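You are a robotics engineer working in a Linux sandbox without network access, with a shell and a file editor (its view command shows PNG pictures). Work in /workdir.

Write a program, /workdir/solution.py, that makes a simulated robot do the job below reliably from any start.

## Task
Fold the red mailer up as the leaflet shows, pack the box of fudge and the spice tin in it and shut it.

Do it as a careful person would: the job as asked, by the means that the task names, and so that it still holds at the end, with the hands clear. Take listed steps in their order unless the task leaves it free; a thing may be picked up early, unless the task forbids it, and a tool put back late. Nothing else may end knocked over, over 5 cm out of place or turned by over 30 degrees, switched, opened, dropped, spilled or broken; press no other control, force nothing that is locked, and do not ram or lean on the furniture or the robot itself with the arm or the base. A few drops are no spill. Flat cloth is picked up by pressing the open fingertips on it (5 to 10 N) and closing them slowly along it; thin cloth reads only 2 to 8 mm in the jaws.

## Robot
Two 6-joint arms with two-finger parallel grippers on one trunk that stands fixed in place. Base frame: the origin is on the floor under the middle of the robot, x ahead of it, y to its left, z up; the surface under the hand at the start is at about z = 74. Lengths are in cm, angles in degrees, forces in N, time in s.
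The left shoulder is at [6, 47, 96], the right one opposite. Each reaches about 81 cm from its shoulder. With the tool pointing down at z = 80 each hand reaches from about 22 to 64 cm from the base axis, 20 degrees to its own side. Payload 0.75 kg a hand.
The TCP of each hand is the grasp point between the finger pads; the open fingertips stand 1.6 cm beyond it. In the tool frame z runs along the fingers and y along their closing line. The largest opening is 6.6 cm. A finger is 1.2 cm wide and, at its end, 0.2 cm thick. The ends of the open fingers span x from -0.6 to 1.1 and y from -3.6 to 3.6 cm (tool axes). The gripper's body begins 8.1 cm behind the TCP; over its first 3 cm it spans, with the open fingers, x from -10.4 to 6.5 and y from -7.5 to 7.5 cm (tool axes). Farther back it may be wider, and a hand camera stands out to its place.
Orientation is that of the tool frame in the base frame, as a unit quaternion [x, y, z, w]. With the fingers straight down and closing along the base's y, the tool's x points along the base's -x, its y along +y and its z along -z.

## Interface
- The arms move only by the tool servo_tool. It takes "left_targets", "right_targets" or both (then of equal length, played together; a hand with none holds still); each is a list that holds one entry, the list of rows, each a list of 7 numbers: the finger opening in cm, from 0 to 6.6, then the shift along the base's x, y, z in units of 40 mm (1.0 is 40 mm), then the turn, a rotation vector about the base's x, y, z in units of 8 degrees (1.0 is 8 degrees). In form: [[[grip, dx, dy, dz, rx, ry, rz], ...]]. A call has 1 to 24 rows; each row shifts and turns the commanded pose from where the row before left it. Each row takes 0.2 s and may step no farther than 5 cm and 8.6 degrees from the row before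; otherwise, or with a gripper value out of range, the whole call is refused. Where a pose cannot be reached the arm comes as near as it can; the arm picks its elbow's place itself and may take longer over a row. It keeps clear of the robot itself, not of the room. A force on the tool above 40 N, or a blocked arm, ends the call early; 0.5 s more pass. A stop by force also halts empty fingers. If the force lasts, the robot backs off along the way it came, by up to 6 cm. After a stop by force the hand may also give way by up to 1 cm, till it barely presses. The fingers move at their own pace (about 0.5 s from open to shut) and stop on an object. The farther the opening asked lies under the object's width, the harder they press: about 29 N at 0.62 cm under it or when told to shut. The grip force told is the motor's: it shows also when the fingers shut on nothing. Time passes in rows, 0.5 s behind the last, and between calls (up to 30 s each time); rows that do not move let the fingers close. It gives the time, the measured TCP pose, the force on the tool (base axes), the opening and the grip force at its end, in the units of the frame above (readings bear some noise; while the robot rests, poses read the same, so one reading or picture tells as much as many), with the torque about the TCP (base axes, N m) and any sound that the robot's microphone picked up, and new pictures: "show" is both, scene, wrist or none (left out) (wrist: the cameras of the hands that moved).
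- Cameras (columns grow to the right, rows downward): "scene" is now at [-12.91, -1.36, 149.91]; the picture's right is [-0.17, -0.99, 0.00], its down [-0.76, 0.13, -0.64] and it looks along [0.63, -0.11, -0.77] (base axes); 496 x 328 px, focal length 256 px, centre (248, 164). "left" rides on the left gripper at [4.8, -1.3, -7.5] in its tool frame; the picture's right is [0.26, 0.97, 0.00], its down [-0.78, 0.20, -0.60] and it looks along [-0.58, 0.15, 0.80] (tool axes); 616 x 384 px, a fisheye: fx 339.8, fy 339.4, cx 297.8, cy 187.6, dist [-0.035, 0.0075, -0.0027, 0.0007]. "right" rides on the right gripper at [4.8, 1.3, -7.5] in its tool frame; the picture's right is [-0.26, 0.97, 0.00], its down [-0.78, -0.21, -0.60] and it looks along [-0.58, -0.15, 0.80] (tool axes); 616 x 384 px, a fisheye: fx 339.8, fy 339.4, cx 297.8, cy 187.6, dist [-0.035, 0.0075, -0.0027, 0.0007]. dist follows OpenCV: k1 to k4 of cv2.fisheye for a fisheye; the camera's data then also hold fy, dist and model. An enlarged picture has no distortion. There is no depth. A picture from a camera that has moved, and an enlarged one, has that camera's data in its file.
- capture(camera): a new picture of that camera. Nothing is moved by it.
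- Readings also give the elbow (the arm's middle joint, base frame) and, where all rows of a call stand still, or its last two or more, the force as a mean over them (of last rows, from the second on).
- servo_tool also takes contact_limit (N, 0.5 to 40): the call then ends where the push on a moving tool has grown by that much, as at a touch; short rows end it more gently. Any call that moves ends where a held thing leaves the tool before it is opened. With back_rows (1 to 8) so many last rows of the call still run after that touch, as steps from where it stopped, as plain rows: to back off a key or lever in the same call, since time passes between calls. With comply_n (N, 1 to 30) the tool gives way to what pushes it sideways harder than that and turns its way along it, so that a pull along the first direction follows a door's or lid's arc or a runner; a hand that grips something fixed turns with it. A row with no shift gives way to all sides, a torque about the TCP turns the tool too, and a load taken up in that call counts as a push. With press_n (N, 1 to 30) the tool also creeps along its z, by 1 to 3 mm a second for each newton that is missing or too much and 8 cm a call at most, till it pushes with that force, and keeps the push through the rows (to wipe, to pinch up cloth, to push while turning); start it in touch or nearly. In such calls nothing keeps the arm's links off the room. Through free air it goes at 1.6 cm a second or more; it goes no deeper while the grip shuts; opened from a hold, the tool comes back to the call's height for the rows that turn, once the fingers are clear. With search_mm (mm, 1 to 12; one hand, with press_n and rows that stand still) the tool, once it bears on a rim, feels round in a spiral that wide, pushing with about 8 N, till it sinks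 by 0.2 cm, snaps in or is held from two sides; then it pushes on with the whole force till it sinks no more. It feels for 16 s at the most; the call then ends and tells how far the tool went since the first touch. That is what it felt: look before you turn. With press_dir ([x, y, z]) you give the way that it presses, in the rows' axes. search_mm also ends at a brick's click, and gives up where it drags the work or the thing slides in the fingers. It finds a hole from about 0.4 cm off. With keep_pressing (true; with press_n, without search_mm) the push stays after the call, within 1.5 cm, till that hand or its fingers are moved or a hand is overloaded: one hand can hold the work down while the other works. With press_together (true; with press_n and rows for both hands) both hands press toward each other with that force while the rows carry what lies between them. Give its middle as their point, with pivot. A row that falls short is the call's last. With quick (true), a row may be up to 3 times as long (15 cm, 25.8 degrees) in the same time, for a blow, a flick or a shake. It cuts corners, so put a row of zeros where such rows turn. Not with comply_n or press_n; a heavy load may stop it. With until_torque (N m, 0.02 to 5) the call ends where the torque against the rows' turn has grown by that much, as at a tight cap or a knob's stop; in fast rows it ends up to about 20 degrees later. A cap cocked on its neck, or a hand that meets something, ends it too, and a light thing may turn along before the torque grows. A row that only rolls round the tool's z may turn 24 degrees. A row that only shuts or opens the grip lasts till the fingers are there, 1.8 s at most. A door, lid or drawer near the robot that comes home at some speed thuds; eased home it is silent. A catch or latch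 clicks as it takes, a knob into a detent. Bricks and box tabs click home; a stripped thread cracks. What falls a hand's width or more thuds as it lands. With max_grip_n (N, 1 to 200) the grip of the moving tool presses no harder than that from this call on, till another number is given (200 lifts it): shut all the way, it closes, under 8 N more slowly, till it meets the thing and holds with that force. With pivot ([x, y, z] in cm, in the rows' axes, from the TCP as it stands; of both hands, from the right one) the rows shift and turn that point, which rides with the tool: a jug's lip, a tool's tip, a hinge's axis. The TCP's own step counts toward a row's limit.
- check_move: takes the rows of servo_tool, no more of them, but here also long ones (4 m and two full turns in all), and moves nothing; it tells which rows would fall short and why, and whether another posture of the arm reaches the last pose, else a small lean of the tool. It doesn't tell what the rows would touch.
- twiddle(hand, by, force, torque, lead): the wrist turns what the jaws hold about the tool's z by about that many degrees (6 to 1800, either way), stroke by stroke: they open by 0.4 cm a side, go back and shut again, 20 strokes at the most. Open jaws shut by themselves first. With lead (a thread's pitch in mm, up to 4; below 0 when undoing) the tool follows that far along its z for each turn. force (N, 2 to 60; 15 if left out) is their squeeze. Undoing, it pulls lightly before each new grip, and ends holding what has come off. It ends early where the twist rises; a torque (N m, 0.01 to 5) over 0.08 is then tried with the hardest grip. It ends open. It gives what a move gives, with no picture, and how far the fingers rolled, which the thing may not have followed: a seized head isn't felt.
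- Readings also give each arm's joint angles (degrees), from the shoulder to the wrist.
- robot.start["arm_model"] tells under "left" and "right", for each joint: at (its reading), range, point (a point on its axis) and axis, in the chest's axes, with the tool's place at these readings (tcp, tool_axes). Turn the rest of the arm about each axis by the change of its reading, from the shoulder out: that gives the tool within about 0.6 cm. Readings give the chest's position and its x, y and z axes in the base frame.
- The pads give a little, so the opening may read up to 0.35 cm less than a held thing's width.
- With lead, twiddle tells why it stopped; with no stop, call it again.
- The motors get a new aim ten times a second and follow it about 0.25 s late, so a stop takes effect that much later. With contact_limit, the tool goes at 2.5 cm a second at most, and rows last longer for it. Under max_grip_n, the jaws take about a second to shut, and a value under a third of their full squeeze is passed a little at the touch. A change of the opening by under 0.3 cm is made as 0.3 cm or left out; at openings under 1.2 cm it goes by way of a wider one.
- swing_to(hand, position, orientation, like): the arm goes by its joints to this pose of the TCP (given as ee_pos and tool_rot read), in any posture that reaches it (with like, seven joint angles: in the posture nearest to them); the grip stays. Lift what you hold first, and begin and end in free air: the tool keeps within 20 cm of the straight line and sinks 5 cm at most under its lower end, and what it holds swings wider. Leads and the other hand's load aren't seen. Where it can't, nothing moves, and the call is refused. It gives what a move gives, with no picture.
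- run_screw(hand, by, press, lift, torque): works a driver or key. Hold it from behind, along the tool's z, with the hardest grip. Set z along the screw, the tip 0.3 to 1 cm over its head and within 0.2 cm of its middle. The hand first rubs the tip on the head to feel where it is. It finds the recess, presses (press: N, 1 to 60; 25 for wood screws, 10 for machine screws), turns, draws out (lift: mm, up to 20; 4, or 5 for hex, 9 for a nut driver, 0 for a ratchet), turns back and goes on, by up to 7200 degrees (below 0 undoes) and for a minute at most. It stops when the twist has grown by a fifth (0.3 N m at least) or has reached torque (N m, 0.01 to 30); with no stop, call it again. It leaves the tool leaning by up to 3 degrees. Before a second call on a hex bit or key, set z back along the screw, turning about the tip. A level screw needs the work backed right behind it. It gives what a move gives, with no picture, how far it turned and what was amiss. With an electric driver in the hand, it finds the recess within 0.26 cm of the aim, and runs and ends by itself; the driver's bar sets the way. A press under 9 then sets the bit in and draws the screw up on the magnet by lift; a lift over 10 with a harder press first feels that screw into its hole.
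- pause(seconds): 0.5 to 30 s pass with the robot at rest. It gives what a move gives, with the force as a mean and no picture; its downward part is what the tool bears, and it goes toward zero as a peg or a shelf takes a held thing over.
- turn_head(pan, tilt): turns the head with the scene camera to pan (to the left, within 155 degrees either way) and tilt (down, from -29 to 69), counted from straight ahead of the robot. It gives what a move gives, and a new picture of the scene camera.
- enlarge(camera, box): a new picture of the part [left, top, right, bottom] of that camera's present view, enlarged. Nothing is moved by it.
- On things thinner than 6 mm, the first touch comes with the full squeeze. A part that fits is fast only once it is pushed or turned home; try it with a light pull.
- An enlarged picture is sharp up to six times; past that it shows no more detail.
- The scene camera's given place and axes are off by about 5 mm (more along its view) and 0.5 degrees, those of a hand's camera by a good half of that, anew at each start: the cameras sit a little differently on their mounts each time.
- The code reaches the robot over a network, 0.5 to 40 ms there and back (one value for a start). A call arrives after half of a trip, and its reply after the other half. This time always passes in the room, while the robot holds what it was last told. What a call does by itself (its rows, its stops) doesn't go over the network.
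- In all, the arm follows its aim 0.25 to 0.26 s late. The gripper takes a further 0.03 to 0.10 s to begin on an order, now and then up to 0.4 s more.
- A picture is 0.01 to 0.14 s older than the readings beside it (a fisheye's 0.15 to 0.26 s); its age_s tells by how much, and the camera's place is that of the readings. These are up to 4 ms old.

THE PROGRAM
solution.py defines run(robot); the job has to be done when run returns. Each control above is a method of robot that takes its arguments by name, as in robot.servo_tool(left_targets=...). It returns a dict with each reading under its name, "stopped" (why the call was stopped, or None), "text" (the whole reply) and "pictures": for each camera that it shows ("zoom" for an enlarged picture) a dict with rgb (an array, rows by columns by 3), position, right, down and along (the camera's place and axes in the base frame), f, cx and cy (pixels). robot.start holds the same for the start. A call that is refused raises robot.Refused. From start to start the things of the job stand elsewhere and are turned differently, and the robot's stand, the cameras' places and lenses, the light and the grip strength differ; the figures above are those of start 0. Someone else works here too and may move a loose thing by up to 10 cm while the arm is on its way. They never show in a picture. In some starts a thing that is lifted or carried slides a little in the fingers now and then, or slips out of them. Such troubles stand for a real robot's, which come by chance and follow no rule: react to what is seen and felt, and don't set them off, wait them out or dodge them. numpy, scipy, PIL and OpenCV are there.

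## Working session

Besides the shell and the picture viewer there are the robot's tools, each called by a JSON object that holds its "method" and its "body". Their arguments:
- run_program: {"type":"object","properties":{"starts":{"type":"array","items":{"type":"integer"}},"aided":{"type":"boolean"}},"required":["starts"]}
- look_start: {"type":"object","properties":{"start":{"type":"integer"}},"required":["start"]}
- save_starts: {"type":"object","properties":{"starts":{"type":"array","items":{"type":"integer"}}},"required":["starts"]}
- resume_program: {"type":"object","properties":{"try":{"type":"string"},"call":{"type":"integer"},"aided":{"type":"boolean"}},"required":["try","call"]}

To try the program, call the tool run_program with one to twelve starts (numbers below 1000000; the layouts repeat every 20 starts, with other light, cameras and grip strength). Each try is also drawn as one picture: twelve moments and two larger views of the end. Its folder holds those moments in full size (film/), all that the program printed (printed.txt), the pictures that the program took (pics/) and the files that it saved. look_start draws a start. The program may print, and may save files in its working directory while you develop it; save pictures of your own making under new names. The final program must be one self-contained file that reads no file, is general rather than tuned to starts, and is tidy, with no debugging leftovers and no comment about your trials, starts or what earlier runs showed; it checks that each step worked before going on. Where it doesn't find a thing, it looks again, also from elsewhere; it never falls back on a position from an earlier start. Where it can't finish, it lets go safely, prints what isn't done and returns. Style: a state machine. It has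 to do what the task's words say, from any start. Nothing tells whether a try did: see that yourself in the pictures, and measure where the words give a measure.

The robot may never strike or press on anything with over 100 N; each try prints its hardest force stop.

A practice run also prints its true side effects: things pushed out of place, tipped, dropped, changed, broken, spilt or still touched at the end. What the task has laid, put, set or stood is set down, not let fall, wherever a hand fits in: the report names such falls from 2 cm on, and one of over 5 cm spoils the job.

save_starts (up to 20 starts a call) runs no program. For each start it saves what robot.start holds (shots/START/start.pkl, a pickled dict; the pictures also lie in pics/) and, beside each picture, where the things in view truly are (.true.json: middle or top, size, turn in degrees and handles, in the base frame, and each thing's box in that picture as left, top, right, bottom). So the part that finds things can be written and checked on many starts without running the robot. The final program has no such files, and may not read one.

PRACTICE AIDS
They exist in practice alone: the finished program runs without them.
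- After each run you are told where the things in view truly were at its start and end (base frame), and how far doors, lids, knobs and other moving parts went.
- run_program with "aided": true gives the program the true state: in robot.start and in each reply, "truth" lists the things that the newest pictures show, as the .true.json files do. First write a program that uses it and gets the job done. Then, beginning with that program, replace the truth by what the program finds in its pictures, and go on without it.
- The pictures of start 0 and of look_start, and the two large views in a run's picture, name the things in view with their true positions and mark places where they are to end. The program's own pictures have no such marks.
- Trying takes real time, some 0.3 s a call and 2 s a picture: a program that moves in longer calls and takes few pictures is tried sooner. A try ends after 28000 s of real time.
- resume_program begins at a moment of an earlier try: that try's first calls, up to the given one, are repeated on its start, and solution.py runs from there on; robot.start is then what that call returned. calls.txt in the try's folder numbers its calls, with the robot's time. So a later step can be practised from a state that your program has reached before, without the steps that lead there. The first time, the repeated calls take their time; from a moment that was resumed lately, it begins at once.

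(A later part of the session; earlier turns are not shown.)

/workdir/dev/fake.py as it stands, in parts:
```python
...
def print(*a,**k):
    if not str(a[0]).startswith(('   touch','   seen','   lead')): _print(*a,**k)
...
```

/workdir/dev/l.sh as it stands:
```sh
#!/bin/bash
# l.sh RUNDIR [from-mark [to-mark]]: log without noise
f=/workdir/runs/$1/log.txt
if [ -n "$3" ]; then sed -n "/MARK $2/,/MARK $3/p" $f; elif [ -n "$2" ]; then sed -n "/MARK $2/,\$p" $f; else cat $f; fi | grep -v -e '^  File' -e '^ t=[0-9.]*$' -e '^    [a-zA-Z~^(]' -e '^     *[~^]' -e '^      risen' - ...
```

```bash
cd /workdir; cat > dev/packs.py <<'E'
import re,sys,glob,numpy as np
for d in sorted(glob.glob(f'runs/{sys.argv[1]}_start*')):
    S={}; o=''
    for l in open(d+'/log.txt'):
        for k,v in re.findall(r'(dge|tin|M)=\(([^)]*)\)',l): S[k]=[float(x) for x in v.split(',')]
        if l.startswith(('set down','packed')) and 'M' in S:
            m=S['M']; a=np.radians(m[3]); R=np.array([[np.cos(a),np.sin(a)],[-np.sin(a),np.cos(a)]]); t=''
            for k in ('dge','tin'):
                if k in S:
                    p=R@(np.array(S[k][:2])-m[:2])
                    if abs(p[0])<8 and abs(p[1])<5: t+=f" {k} {p[0]:.1f},{p[1]:.1f}"+(f",{(S[k][3]-m[3])%180-90:.0f}" if k=='dge' else '')
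            if t: o+=' |'+l[0]+t
    if o: print(d[-2:],o)
E
python3 dev/packs.py 046; python3 dev/packs.py 047; W=230 dev/l.sh 047_start52 pack_goods | grep -v -e "^   seen" -e "^   lead" -e "in hand" -e "^on table" -e ^gripped| head -24
```

```text
23  |s dge -3.1,0.1,2 |p dge -3.2,0.1,2 |s dge -3.3,0.2,2 tin 3.1,0.5 |p dge -3.8,0.1,0 tin 3.1,0.5
31  |s dge -3.6,0.3,1 |p dge -3.7,0.3,1 |s dge -3.8,0.3,1 tin 2.7,0.3 |p dge -3.8,0.4,0 tin 3.0,0.3
36  |s dge -2.9,0.1,2 |p dge -3.1,0.1,1 |s dge -3.2,0.1,1 tin 3.2,0.7 |p dge -4.0,0.1,-2 tin 2.9,0.5
21  |s dge -3.0,0.1,1 |p dge -3.2,0.2,1 |s dge -3.3,0.2,0 tin 3.2,0.4 |p dge -4.2,0.2,-2 tin 2.8,0.4
25  |s dge -2.8,0.3,1 |p dge -3.0,0.2,1
28  |s dge -2.5,-1.9,5
42  |s dge -3.2,0.3,1 |p dge -3.4,0.3,1 |s dge -3.4,0.3,1 |s dge -3.1,0.1,2
52  |s dge -3.7,0.3,1 |p dge -3.6,0.2,2 |s dge -3.7,0.3,1 tin 2.8,0.5 |p dge -3.9,0.2,2 tin 3.0,0.5
54  |s dge -3.0,0.3,1 |p dge -3.2,0.2,0 |s dge -3.6,0.3,0 tin 2.9,0.3 |p dge -3.8,0.3,0 tin 3.2,0.2
57  |s dge -3.3,0.3,1 |p dge -3.4,0.3,1 |s dge -3.4,0.3,1 tin 3.2,0.7 |p dge -4.1,0.3,-2 tin 3.0,0.6
#### MARK pack_goods t 815.5 call 495 wall 2069 cpu 15 (35.6 8.0 -76.1)
carried t=832.1 | l (32.32 10.27 4.02) F(-2 3 1) g0.86 | r (30.88 -21.59 20.14) F(1 2 -1) g2.39 || M=(34.2, 2.4, 74.2, -80, 0) | back 89.2 | inner R 98.6
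   look  34.18 2.21 -80.1 moved -0.32 0.21 -0.1 n=[240]  ERR -0.02 -0.19 -0.1  || M=(34.2, 2.4, 74.1, -80, 0)
   look r 34.23 2.24 -79.9 moved 0.05 0.04 0.1 n=[169, 34] (0.07 -0.49 -0.23) ERR 0.03 -0.16 0.1 lid -1/-0.2, back 89/89.2 || dge=(32, 5.3, 82.9, -170, 10)
set down t=878.9 | r (34.47 5.53 0.75) F(-2 -2 10) g5.09 || dge=(34.1, 6.2, 75.7, -169, 9) || M=(34.4, 2.5, 74.1, -80, 0)
packed t=884.3 | l (30.96 31.67 19.82) F(1 -0 0) g2.95 | r (33.39 4.08 8.75) F(3 6 -2) g5.89 || dge=(33.9, 6.1, 75.2, -169, 0) || M=(34.3, 2.5, 74.1, -81, 0) | top L 81.9
   look  34.30 2.31 -81.5 moved 0.07 0.06 -1.5 n=[240]  ERR -0.00 -0.19 -0.5 lid -1/?, back 89/?
   pale (0.83)
   look r 34.35 2.34 -81.3 moved 0.05 0.04 0.2 n=[190, 22] (-0.09 -0.10 -0.34) ERR 0.05 -0.16 -0.3 lid 1/-0.2, back 88/89.3 || tin=(32.7, -0.6, 83.1, -153, 10)
set down t=928.6 | l (30.98 31.66 19.96) F(0 1 0) g2.95 | r (35.45 -0.83 1.23) F(-2 -6 5) g5.49 || dge=(34, 6.5, 75.2, -170, 0) || tin=(35.2, 0.1, 75.8, -154, 9) || M=(34.3, 2.8, 74.1, -81, 0)
packed t=934.0 | r (34.13 0.26 8.84) F(-0 -0 -2) g6.28 || dge=(34, 7, 75.2, -170, 0) || tin=(35.2, 0.2, 75.2, -153, 0) || M=(34.3, 3.1, 74.1, -82, 0) | front 89.4
   look  34.36 2.92 -81.8 moved 0.01 0.57 -0.5 n=[232]  ERR 0.06 -0.18 0.2 lid -1/?, back 89/?
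   pale (0.61)
#### MARK shut_lid t 946.4 call 564 wall 2254 cpu 18 (34.4 2.9 -81.8)
carried t=962.3 | l (34.11 10.36 3.86) F(-2 2 2) g0.86 | r (30.96 -21.91 20.02) F(2 2 -0) g6.28 || dge=(34.9, 6.1, 75.3, -178, 0) || tin=(35.2, -0.8, 75.3, -161, 0) || M=(34.7, 2.2, 74.2, -90, 0)
   look  34.73 2.14 -90.1 moved 0.23 0.14 -0.1 n=[247]  ERR 0.03 -0.06 -0.1  || dge=(34.9, 6.1, 75.2, -178, 0) || tin=(35.2, -0.9, 75.2, -161, 0) || M=(34.7, 2.2, 74.1, -90, 0)
lid held t=988.0 | l (40.13 8.10 12.82) F(3 -2 -1) g0.22 | r (30.97 -21.93 20.22) F(2 1 0) g6.28 || dge=(34.7, 6.1, 75.3, -178, 0) || tin=(35, -0.8, 75.3, -161, 0) || M=(34.4, 2.2, 74.2, -90, 0) | inner L 96.8
   look  34.52 2.16 -90.0 moved -0.21 0.02 0.1 n=[210]  ERR 0.12 -0.04 0.0 
wing pinched t=1004.3 | l (39.76 8.12 12.86) F(0 2 -0) g0.31 | r (40.06 -2.88 12.97) F(5 -1 -1) g0.00 || dge=(34, 6.9, 75.3, 175, 0) || tin=(33.1, 0.2, 75.3, -171, 0) || M=(33.3, 3.1, 74.2, -97, 0) | back 90.1 | lid -0.8 | wing L 
Trouble at 'fold the wings and the flap in and shut the lid': the right hand missed the wing.
   at shut_lid > fold_wing > check_pinch
trouble t=1004.3
   mismatch (0.13)
   look  32.83 3.65 -98.5 moved -1.69 1.49 -8.5 n=[206]  ERR 0.03 0.05 -0.5  || dge=(33.6, 7.4, 75.2, 174, 0) || tin=(32.6, 0.7, 75.2, -171, 0) || M=(32.8, 3.6, 74.1, -98, 0) | lid 1.5 | wing R 7.6
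```

```bash
cd /workdir; W=330 dev/l.sh 047_start57 shut_lid | sed -e 's/|| dge=([^)]*)//' -e 's/|| tin=([^)]*)//' | head -18; grep -n "MARK shut_lid" runs/047_start5[27]/log.txt; awk '$1>=578 && $1<=590' runs/047_start52/calls.txt | cut -c1-200
```

```text
#### MARK shut_lid t 995.1 call 588 wall 2270 cpu 19 (36.0 6.8 -80.8)
carried t=1011.7 | l (36.01 8.52 3.98) F(-2 4 1) g0.86   || M=(36.8, -0.1, 74.1, -90, 0)
   look  36.55 0.17 -89.4 moved 0.05 0.17 0.6 n=[280]  ERR -0.25 0.27 0.6 
lid held t=1037.5 | l (41.98 6.13 12.91) F(-1 1 2) g0.20 | r (30.76 -21.84 20.44) F(0 1 0) g2.41 || M=(36.7, -0.1, 74.1, -90, 0) | back 89.7 | lid 0.8
   look  36.53 0.17 -89.2 moved -0.02 0.00 0.2 n=[249]  ERR -0.17 0.27 0.8 
wing pinched t=1053.7 | l (42.16 6.22 12.90) F(-2 3 4) g0.29 | r (42.17 -4.93 12.90) F(5 1 -2) g0.00   || M=(36.2, 0.7, 74.1, -97, 0) | wing L 1.3 | wing R 19.5
Trouble at 'fold the wings and the flap in and shut the lid': the right hand missed the wing.
   at shut_lid > fold_wing > check_pinch
trouble t=1053.7
   look  35.33 1.40 -95.6 moved -1.19 1.24 -6.5 n=[179]  ERR -0.27 0.30 0.4    || M=(35.6, 1.1, 74.1, -96, 0) | lid 1.5 | wing R 14.2
#### MARK shut_lid t 1067.9 call 618 wall 2393 cpu 21 (35.3 1.4 -95.6)
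lid held t=1080.0 | l (41.28 6.80 12.71) F(3 -1 -0) g0.20 | r (31.31 -21.73 20.11) F(1 1 -1) g1.60   || M=(35.5, 1.1, 74.2, -96, 0) | back 90.5 | inner L 97.1 | lid -0.0
   look  35.29 1.41 -95.7 moved -0.05 0.01 -0.1 n=[212]  ERR -0.21 0.31 0.3 
wing pinched t=1096.5 | l (41.25 6.99 12.72) F(2 2 0) g0.26 | r (40.13 -4.38 12.79) F(4 -0 -3) g0.00   || M=(34.9, 2, 74.2, -101, 0) | wing R 24.2
Trouble at 'fold the wings and the flap in and shut the lid': the right hand missed the wing.
   at shut_lid > fold_wing > check_pinch
trouble t=1096.5
Trouble while letting go: found no free way for the left hand.
runs/047_start52/log.txt:288:#### MARK shut_lid t 946.4 call 564 wall 2254 cpu 18 (34.4 2.9 -81.8)
runs/047_start52/log.txt:299:#### MARK shut_lid t 1018.8 call 596 wall 2367 cpu 20 (32.8 3.6 -98.5)
runs/047_start57/log.txt:302:#### MARK shut_lid t 995.1 call 588 wall 2270 cpu 19 (36.0 6.8 -80.8)
runs/047_start57/log.txt:312:#### MARK shut_lid t 1067.9 call 618 wall 2393 cpu 21 (35.3 1.4 -95.6)
578 983.9 s servo_tool
579 986.0 s servo_tool
580 988.0 s servo_tool
581 988.0 s enlarge
582 992.7 s servo_tool
583 997.0 s servo_tool
584 998.3 s servo_tool
585 1002.8 s servo_tool
586 1004.3 s servo_tool
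587 1005.7 s servo_tool
588 1006.6 s servo_tool
589 1007.9 s servo_tool
590 1008.8 s servo_tool
```

```bash
cd /workdir; W=250 dev/l.sh 047_start47 left_side | sed -n '/^clamped/,/^Trouble while/p' | head -12;  W=250 dev/l.sh 047_start51 right_side | head -24; OMP_NUM_THREADS=1 python3 dev/fake.py "[7]" v | grep -e upright -e raised -e "top folded" -e rolled -e down
```

```text
clamped t=605.2 | l (37.17 15.09 2.78) F(0 3 7) g0.21 | r (38.16 -2.22 0.46) F(-5 -6 21) g0.19 || M=(35, 6.1, 74.1, -81, 0) | back 90.3 | back ear L 87.0 | back ear R 91.3
   look l 35.54 5.88 -80.1 moved -0.15 -0.31 1.4 n=[196, 62] (0.02 -0.18 -0.04) ERR 0.54 -0.32 -0.1  || M=(35, 6.2, 74.1, -80, 0)
lifted t=627.2 | l (31.36 23.63 4.92) F(-5 9 3) g4.71 | r (38.35 -2.21 0.43) F(-3 -4 20) g0.17 || M=(34.9, 6, 74.1, -79, 0) | inner L 28.7 | top L 14.1
   look l 35.47 5.65 -78.8 moved -0.08 -0.23 1.4 n=[187, 54] (0.01 -0.08 0.13) ERR 0.47 -0.35 0.2 inner L 7/8.3 || M=(35, 6, 74.2, -79, 0) | inner L 8.3 | top L -1.5
lifted t=644.1 | l (31.78 21.78 4.32) F(-2 5 0) g4.64 || M=(34.9, 6, 74.1, -78, 0) | back ear R 91.9 | inner L 29.3 | outer L 11.5 | top L 13.8
   look l 35.43 5.59 -78.1 moved -0.04 -0.06 0.7 n=[186, 50] (0.12 0.02 -0.06) ERR 0.53 -0.41 -0.1 inner L 12/11.1 || M=(34.9, 6, 74.2, -78, 0) | inner L 11.1 | outer L -0.0 | top L 0.3
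lifted t=659.4 | l (31.03 22.57 4.17) F(0 3 -2) g4.65 || M=(34.9, 6, 74.1, -78, 0) | inner L 32.1 | outer L 4.1 | top L 13.8
upright t=666.5 | l (34.53 8.33 11.90) F(-2 4 1) g6.50 || M=(35, 6, 74.2, -78, 0) | inner L 27.8 | top L 12.6
raised t=673.3 | l (33.89 10.67 9.26) F(-3 6 2) g6.54 | r (38.47 -2.16 0.44) F(-2 -3 20) g0.19 || M=(35, 6.1, 74.2, -78, 0) | back ear L 90.3 | inner L 20.3 | outer L 90.4 | top L 11.1
Trouble at 'fold the back wall and the left wall': the hands would meet.
   at left_side > raise_side > follow
trouble t=673.3
#### MARK right_side t 686.6 call 432 wall 1705 cpu 15 (39.1 -0.7 -69.1)
carried t=703.2 | l (39.44 6.50 3.90) F(-3 3 1) g0.84 | r (30.95 -22.01 19.89) F(0 1 1) g2.38 || M=(39.8, -1.6, 74.2, -90, 0) | back 89.3
   look  39.69 -1.50 -90.2 moved -0.31 0.50 -0.2 n=[290]  ERR -0.11 0.10 -0.2  || M=(39.8, -1.6, 74.1, -90, 0)
clamped t=736.9 | l (39.69 6.57 0.65) F(-4 3 20) g0.82 | r (30.96 -22.05 20.10) F(0 0 -1) g2.38 || M=(40, -1.5, 74.2, -91, 0) | inner L 98.7 | top L 81.7
   look r 40.12 -1.48 -90.5 moved 0.43 0.02 -0.4 n=[208, 38] (0.03 0.54 -0.17) ERR 0.02 0.12 0.5  || M=(40.1, -1.6, 74.3, -91, 1)
lifted t=762.1 | l (39.93 6.57 0.62) F(-2 2 19) g0.82 | r (39.37 -18.68 4.62) F(0 -3 -1) g4.62 || M=(40.1, -1.5, 74.2, -91, 0) | inner R 39.1 | top R 14.5
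   look r 40.14 -1.45 -91.2 moved 0.02 0.03 -0.7 n=[219, 45] (-0.09 -0.07 0.45) ERR 0.04 0.05 -0.2 inner R 15/15.4 | inner R 15.4 | outer R -0.9 | top R 0.4
lifted t=775.2 | r (39.05 -19.22 3.54) F(-1 -3 -1) g4.62 || M=(40.1, -1.6, 74.2, -92, 0) | inner R 34.8 | outer R -0.2 | top R 10.6
Trouble at 'fold the right wall': the hands would meet.
   at right_side > raise_side > follow
trouble t=775.2
   mismatch (0.19)
   look  36.51 0.40 -89.0 moved -3.63 1.85 2.2 n=[271]  ERR -0.09 0.10 -0.0 inner R 18/15.9 || M=(36.6, 0.3, 74.1, -89, 0) | inner R 15.9 | lid -0.8 | top R 1.0
#### MARK right_side t 795.2 call 499 wall 1956 cpu 17 (36.5 0.4 -89.0)
clamped t=816.2 | l (35.88 8.81 0.65) F(-4 4 21) g0.80 | r (30.68 -21.75 19.67) F(0 1 -1) g6.20 || M=(36.6, 0.8, 74.2, -89, 0) | inner L 97.1 | top L 83.3
   look r 36.61 0.74 -89.6 moved 0.10 0.34 -0.6 n=[197, 40] (-0.02 0.07 -0.11) ERR 0.01 0.04 -0.6 inner R 17/15.9 || M=(36.6, 0.7, 74.2, -89, 0)
   look r 36.61 0.75 -89.6 moved 0.00 0.01 0.0 n=[201, 45] (-0.05 -0.02 -0.18) ERR 0.01 0.05 -0.6 inner R 17/15.9
lifted t=839.1 | r (36.02 -16.74 3.78) F(-1 -3 -2) g4.62 || M=(36.6, 0.7, 74.1, -90, 0) | front ear R 89.1 | inner R 34.5 | outer R 2.7 | top R 10.7
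Trouble at 'fold the right wall': the hands would meet.
   at right_side > raise_side > follow
trouble t=839.1
   mismatch (0.50)
   look  36.61 0.75 -89.6 moved 0.00 0.00 0.0 n=[201, 45] (-0.05 -0.02 -0.18) ERR -1.59 -1.45 -2.6 inner R 17/13.9 || M=(38.2, 2.2, 79.5, -87, 89) | inner L 95.9 | inner R 13.9 | outer R 1.0 | top R -0.5
Trouble while letting go: lost sight of the mailer.
   set down t 27 gap 9 plat 9 room 9 joint 19  (36.0 18.0 -80.0)
   set down t 80 gap 9 plat 9 room 9 joint 15  (36.0 18.0 -80.0)
   set down t 114 gap 9 plat 9 room 9 joint 11  (36.0 18.0 -80.0)
   upright t 443 gap 0.7 plat 3.9 room 9 joint 19  (36.0 6.0 -85.0)
   raised t 450 gap 0.7 plat 4.8 room 9 joint 19  (36.0 6.0 -85.0)
   top folded t 460 gap 0.7 plat 4.3 room 9 joint 19 {'l:front ear L': 0.4} (36.0 6.0 -85.0)
   side raised t 463 gap 1.0 plat 4.3 room 9 joint 19 {'l:front ear L': 0.4} (36.0 6.0 -85.0)
   down t 476 gap 0.8 plat 3.5 room 9 joint 12 {'l:inner L': -1.3, 'l:outer L': -0.0, 'l:top L': 0.0} (36.0 6.0 -85.0)
   rolled t 483 gap 0.8 plat 3.4 room 9 joint 19 {'l:outer L': 0.0, 'l:top L': 0.0, 'l:inner L': -1.3, 'l:back ear L': 0.1, 'l:front ear L': 0.1} (36.0 6.0 -85.0)
   upright t 552 gap 0.6 plat 3.4 room 9 joint 24  (36.0 6.0 -85.0)
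   raised t 558 gap 0.6 plat 3.4 room 9 joint 29  (36.0 6.0 -85.0)
   top folded t 568 gap 0.7 plat 3.4 room 9 joint 26 {'r:front ear R': 0.4} (36.0 6.0 -85.0)
   side raised t 571 gap 1.0 plat 3.4 room 9 joint 26 {'r:front ear R': 0.4} (36.0 6.0 -85.0)
   down t 584 gap 0.8 plat 3.4 room 9 joint 17 {'r:inner R': -1.3, 'r:outer R': -0.0, 'r:top R': 0.0} (36.0 6.0 -85.0)
   rolled t 591 gap 0.8 plat 3.4 room 9 joint 17 {'r:outer R': 0.0, 'r:top R': 0.0, 'r:inner R': -1.3, 'r:back ear R': 0.1, 'r:front ear R': 0.1} (36.0 6.0 -85.0)
   set down t 644 gap 9 plat 4.1 room 4.1 joint 23  (36.0 6.0 -85.0)
   set down t 721 gap 9 plat 4.2 room 9 joint 14  (36.0 0.0 -85.0)
```

```bash
cd /workdir; sed -n '/MARK left_side/,/^Trouble/p' runs/047_start46/log.txt | grep -v "^      risen" | sed -e 's/ mis=0.0[0-9]//' | cut -c1-260 | sed -n '/^clamped/,/^Trouble/p' | head -24; echo; for s in 21 28 25 42 51 52 54 57; do grep -h -e "^top folded" -e "^side raised" -e "^down" runs/047_start$s/log.txt | head -3 | sed -e 's/ e([-0-9. ]*)//g' -e 's/| r (.*g0.[0-9]* //' | cut -c1-190; done | head -12
```

```text
clamped t=669.5 | l (36.60 13.00 2.76) e(0.18 0.45 -0.43) F(-0 4 6) g0.18 | r (36.57 -4.20 0.41) e(0.00 0.00 0.00) F(-6 -6 21) g0.20 || dge=(34.1, 7.3, 75.4, 169.0, 2) || M=(34.4, 4.2, 74.1, -88.0, 0) | back ear R 93.2
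   look l 33.98 4.56 -85.6 moved -0.23 0.15 2.3 n=[110, 69] (-0.04 -0.04 -0.24) ERR -0.22 0.16 0.4  || dge=(33.8, 7.5, 75.4, 172.0, 2) || M=(34.2, 4.4, 74.2, -86.0, 0) | back 91.1 | front 65.2
lifted t=692.3 | l (31.79 22.25 5.19) e(0.00 0.00 0.00) F(-4 9 4) g4.71 | r (36.76 -3.98 0.44) e(0.17 0.19 0.01) F(-2 -6 19) g0.20 || dge=(33.8, 7.3, 75.2, 176.0, 0) || M=(34.1, 4.3, 74.1, -85.0, 0) | inner L 34.7 | top L 12.2
   look l 33.90 4.46 -84.7 moved -0.08 -0.10 0.9 n=[100, 49] (0.02 -0.06 0.10) ERR -0.20 0.16 0.3 inner L 12/13.1 || dge=(33.8, 7.3, 75.3, 176.0, 0) || M=(34.1, 4.3, 74.2, -85.0, 0) | front 69.4 | inner L 13.1 | top L -0.4
lifted t=707.9 | l (31.65 21.94 3.77) e(0.00 0.00 0.00) F(-0 4 -0) g4.63 || dge=(33.8, 7.3, 75.2, 176.0, 0) || M=(34.1, 4.3, 74.1, -84.0, 0) | inner L 35.2 | top L 12.2
upright t=714.9 | l (33.24 7.38 11.94) e(0.23 0.16 0.10) F(-2 4 1) g6.60 || dge=(33.8, 7.3, 75.3, 176.0, 0) || M=(34.1, 4.4, 74.2, -84.0, 0) | inner L 27.0 | top L 9.2
raised t=721.7 | l (32.88 9.70 9.38) e(0.08 0.19 0.07) F(-3 5 1) g6.60 || dge=(33.8, 7.4, 75.3, 176.0, 0) | back ear L 90.0 | inner L 17.0 | outer L 90.4 | top L 2.8
top folded t=732.1 | l (33.17 8.20 7.40) e(0.25 -0.14 0.89) F(-0 1 12) g6.55 || dge=(33.8, 7.4, 75.2, 176.0, 0) || M=(34.1, 4.4, 74.1, -84.0, 0) | back ear L 99.5 | front ear L 95.9 | inner L 71.3 | top L 57.9
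side raised t=735.7 | l (32.51 15.09 16.10) e(0.00 0.00 0.00) F(1 0 -2) g6.60 || dge=(33.8, 7.4, 75.3, 176.0, 0) || M=(34.1, 4.4, 74.2, -84.0, 0) | inner L 38.7 | top L 31.4
down t=749.1 | l (32.98 11.00 2.12) e(0.20 -0.31 1.30) F(-7 12 20) g4.63 || dge=(33.8, 7.5, 75.2, 176.0, 0) || M=(34.2, 4.4, 74.1, -85.0, 0) | back ear L 95.2 | front ear L 91.2 | inner L 105.3 | top L 34.4
   touch left (-1.75)
   touch left (-1.72)
   touch left (-1.70)
Trouble at 'fold the back wall and the left wall': something is in the way of the left fingertips.

top folded t=803.3 | l (34.12 8.20 7.01) F(0 -2 5) g6.41 || M=(35.2, 4.9, 74.1, -86.0, 0) | back ear L 95.5 | front 84.5 | front ear L 89.4 | inner L 36.2 | outer L 89.3 | top L 93.7
side raised t=806.9 | l (33.63 14.93 15.95) F(0 0 -3) g6.44 || M=(35.2, 4.9, 74.2, -86.0, 0) | inner L 18.8 | top L 53.2
down t=820.0 | l (33.90 11.42 1.02) F(-1 4 2) g4.18 || M=(35.2, 4.9, 74.1, -86.0, 0) | back ear L 90.4 | front 85.5 | inner L 51.8 | outer L 90.3 | top L 97.8
top folded t=569.5 | l (39.61 2.46 6.95) F(2 -1 5) g6.45 || M=(42.4, -0.4, 74.1, -65.0, 0) | back ear L 93.7 | inner L 28.1 | top L 98.3
side raised t=573.2 | l (36.57 8.53 16.03) F(-0 -0 -2) g6.48 || M=(42.4, -0.4, 74.2, -65.0, 0) | inner L 14.4 | top L 56.2
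down t=586.5 | l (38.30 5.66 1.09) F(-4 6 4) g4.11 || M=(42.4, -0.4, 74.1, -65.0, 0) | back ear L 90.0 | inner L 50.7 | top L 98.9
top folded t=630.5 | l (35.23 9.95 6.77) F(1 -1 4) g6.57 || M=(36.7, 6.1, 74.1, -78.0, 0) | back ear L 95.9 | inner L 35.3 | outer L 86.4 | top L 85.8
side raised t=634.1 | l (33.77 16.33 16.02) F(1 -0 -2) g6.57 || M=(36.7, 6.1, 74.3, -78.0, 1) | inner L 20.6 | top L 47.5
down t=647.0 | l (34.79 13.13 1.14) F(-2 6 5) g4.07 || M=(36.7, 6.2, 74.1, -78.0, 0) | back ear L 94.0 | front ear L 91.1 | inner L 50.4 | outer L 90.4 | top L 98.1
top folded t=552.0 | l (34.30 7.40 7.02) F(1 -2 5) g6.54 || M=(35.8, 4.2, 74.1, -79.0, 0) | back ear L 93.5 | front 84.1 | inner L 35.7 | top L 92.2
side raised t=555.7 | l (32.81 13.92 16.08) F(1 0 -2) g6.59 | inner L 18.7 | top L 52.1
down t=569.1 | l (33.64 10.56 1.02) F(-2 2 1) g4.33 | back ear L 90.6 | front 85.2 | inner L 53.6 | outer L 88.8 | top L 95.3
```

```bash
cd /workdir; W=230 dev/l.sh 047_start46 clear_table front_ears | grep -v -e "^   seen" -e "in hand" | head -40; grep -n "held thing" runs/047_start46/log.txt | head -5 | cut -c1-150
```

```text
#### MARK clear_table t 26.4 call 14 wall 54 cpu 5 (23.7 14.1 -87.3)
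   shift box of fudge left 20.0 (40.3 -4.6 74.9) to (38.0 37.0 75.0) (12.6) for left
on table t=42.4 | l (40.66 -4.85 0.19) F(-2 5 16) g6.60 | r (31.24 -21.48 19.42) F(-1 -2 -0) g6.60
gripped t=47.1 | l (40.37 -4.44 0.22) F(3 -4 2) g5.06 || dge=(40.6, -4.6, 75, 110, 0)
set down t=62.0 | l (37.98 37.00 1.07) F(-1 1 2) g5.07 || dge=(38.4, 37.1, 75.2, -166, 0) || M=(23.9, 21.3, 74.2, -53, 0)
transferred t=68.4 | l (38.18 36.85 10.28) F(-0 -1 -2) g6.57
   shift spice tin right 13.0 (52.0 -6.0 75.0) to (40.0 -1.0 75.0) (83.5) for left
on table t=86.9 | l (30.96 31.56 20.00) F(2 -1 -0) g6.57 | r (52.37 -6.16 0.39) F(-4 -3 11) g6.60
gripped t=91.1 | r (52.22 -6.37 0.44) F(5 3 0) g5.49 || tin=(52.3, -6.2, 75, -115, 0)
set down t=97.7 | r (39.65 -1.21 0.35) F(1 -4 15) g5.49 || tin=(39.6, -1, 75, -91, 0)
transferred t=103.9 | l (30.98 31.52 20.16) F(0 -0 -2) g6.57 | r (39.68 -1.71 8.91) F(-1 -1 -2) g6.57 || tin=(39.6, -1, 74.9, -91, 0)
   shift spice tin left 13.0 (40.0 -1.0 75.0) to (28.0 43.0 75.0) (-70.3) for left
on table t=125.1 | l (39.37 -0.94 0.35) F(-3 2 9) g6.57 | r (30.83 -21.79 20.23) F(0 0 -0) g6.57
gripped t=129.3 | l (38.94 -0.75 0.40) F(0 1 0) g5.50 || tin=(39.5, -1, 75, -91, 0)
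set down t=145.8 | l (27.60 43.55 0.80) F(-0 2 6) g5.50 | r (30.84 -21.81 20.35) F(1 1 -1) g6.57 || tin=(27.9, 43.2, 75.2, -128, 2)
transferred t=152.0 | l (27.74 43.45 10.11) F(0 -0 -3) g6.60 || tin=(27.9, 43.2, 75.1, -128, 4)
   mismatch (0.42)
   look  23.76 21.44 -53.3 moved 0.09 7.31 33.9 n=[199]  ERR -0.14 0.14 -0.3 
#### MARK front_wall t 154.9 call 85 wall 266 cpu 8 (23.8 21.4 -53.3)
   look  23.76 21.43 -53.3 moved 0.00 -0.01 0.0 n=[159]  ERR -0.14 0.13 -0.3 
sliding t=177.5 | l (36.79 26.36 0.28) F(-3 7 12) g0.00 | r (46.78 -5.19 0.54) F(-7 -1 10) g0.00 || dge=(43.8, 26.9, 75.2, -151, 0) || tin=(29, 41.9, 74.9, -131, 0) || M=(31.5, 9.5, 74.2, -44, 0)
sliding t=179.0 | l (36.31 25.73 0.26) F(3 -0 8) g0.00 | r (47.41 -5.79 0.55) F(-7 2 10) g0.00 || dge=(43.4, 26.4, 75.2, -149, 0) || M=(31.6, 8.8, 74.2, -43, 0)
sliding t=180.1 | r (47.91 -6.19 0.55) F(0 9 7) g0.00 || dge=(43.6, 26.1, 75.2, -149, 0) || M=(31.9, 8.4, 74.2, -42, 0)
sliding t=181.2
   look  31.76 8.27 -42.8 moved -1.38 2.57 -3.0 n=[249]  ERR -0.14 0.07 0.2  || dge=(43.7, 25.9, 75.2, -149, 0) || M=(31.9, 8.2, 74.2, -43, 0)
pinned t=197.2 | l (36.34 8.29 0.45) F(-6 8 25) g0.00 | r (31.15 -21.95 19.99) F(2 2 -1) g0.00 || dge=(43.8, 25.5, 75.2, -149, 0) || M=(32.2, 7.7, 74.1, -42, 0)
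   look r 32.11 7.77 -42.3 moved 0.34 -0.50 0.5 n=[154, 69] (-0.20 0.09 0.21) ERR -0.09 0.17 -0.3  || dge=(43.8, 25.4, 75.2, -149, 0) || M=(32.2, 7.6, 74.1, -42, 0)
lifted t=220.7 | l (36.78 8.45 0.45) F(-3 8 29) g0.00 | r (31.02 1.37 5.93) F(-1 -1 -2) g6.57 || dge=(44.4, 25.6, 75.3, -149, 0) || M=(32.7, 7.9, 74.1, -43, 0) | front 9.7 | front ear L -0.8
   look  32.23 8.41 -43.4 moved 0.13 0.64 -1.1 n=[157]  ERR -0.07 0.11 -0.4 front 8/9.7 || dge=(44.2, 25.8, 75.2, -150, 0) || M=(32.3, 8.3, 74.1, -43, 0)
pinned t=234.3 | l (32.16 12.87 0.45) F(-6 9 26) g0.00 | r (27.71 -2.22 5.77) F(1 3 -0) g6.57 || dge=(44.4, 25.4, 75.2, -149, 0) || M=(32.7, 7.8, 74.1, -43, 0)
   look r 32.58 7.92 -42.9 moved 0.34 -0.49 0.5 n=[157, 64] (-0.12 -0.00 0.32) ERR -0.12 0.12 0.1 front 9/9.7
lifted t=253.5 | l (32.40 12.95 0.44) F(-2 5 24) g0.00 | r (31.31 1.46 6.24) F(-0 -1 -2) g6.57 || dge=(44.3, 25.8, 75.2, -148, 0) || M=(33.1, 7.9, 74.1, -41, 0) | front 14.9 | front ear L 0.3
creased t=288.4 | r (36.99 7.10 3.11) F(-1 -2 1) g6.57 || M=(33.1, 7.8, 74.1, -41, 0)
   look  32.64 8.30 -41.8 moved 0.07 0.39 1.1 n=[166]  ERR -0.16 0.10 0.2 front 46/14.9, front ear L -11/0.3, front ear R -16/0.0 || dge=(44.2, 26, 75.2, -148, 0) || M=(32.8, 8.2, 74.2, -42, 0)
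Trouble at 'fold the front wall up': the front wall did not stay up.
   at front_wall
trouble t=297.7 | l (31.15 31.80 19.57) F(2 -2 -1) g0.00 | r (32.25 2.50 10.19) F(0 0 -1) g6.57
   look  32.65 8.31 -41.7 moved 0.01 0.00 0.0 n=[225]  ERR -0.15 0.11 0.3 front 14/14.9
#### MARK front_wall t 306.6 call 178 wall 648 cpu 10 (32.7 8.3 -41.7)
   look  32.66 8.31 -41.7 moved 0.01 0.01 -0.0 n=[178]  ERR -0.14 0.11 0.3 
```

```bash
cd /workdir; wc -l src/*.py; ls dev; ls runs | tail -15
```

```text
   217 src/a_core.py
   248 src/b_arms.py
   136 src/c_model.py
   221 src/d_calib.py
   219 src/d_sight.py
    80 src/e_eyes.py
   203 src/f_poses.py
   158 src/g_plan.py
   242 src/h_moves.py
   203 src/i_fold.py
   241 src/j_pack.py
   103 src/k_lid.py
   248 src/l_job.py
  2519 total
aid.py
aid2.py
build.sh
cal1.py
cal2.py
cal3.py
cal4.py
e0.py
e1.py
e10.py
e11.py
e12.py
e13.py
e14.py
e15.py
e16.py
e2.py
e20.py
e3.py
e4.py
e5.py
e6.py
e7.py
e8.py
e9.py
fake.py
feas.py
feas2.py
feas3.py
fit1.py
fit2.py
fit3.py
fk.sh
fk2.py
gr.py
kin.py
l.sh
lib0.py
log.sh
model.py
mont.py
off.py
old
packs.py
plat.pkl
rect.py
src_v44
src_v46
src_v47
state
t_find.py
t_plan.py
t_room.py
t_sight.py
t_terms.py
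top.py
top2.py
views.py
watchdog.py
046_start28
046_start31
046_start36
047_start21
047_start25
047_start28
047_start42
047_start44
047_start46
047_start47
047_start49
047_start51
047_start52
047_start54
047_start57
```

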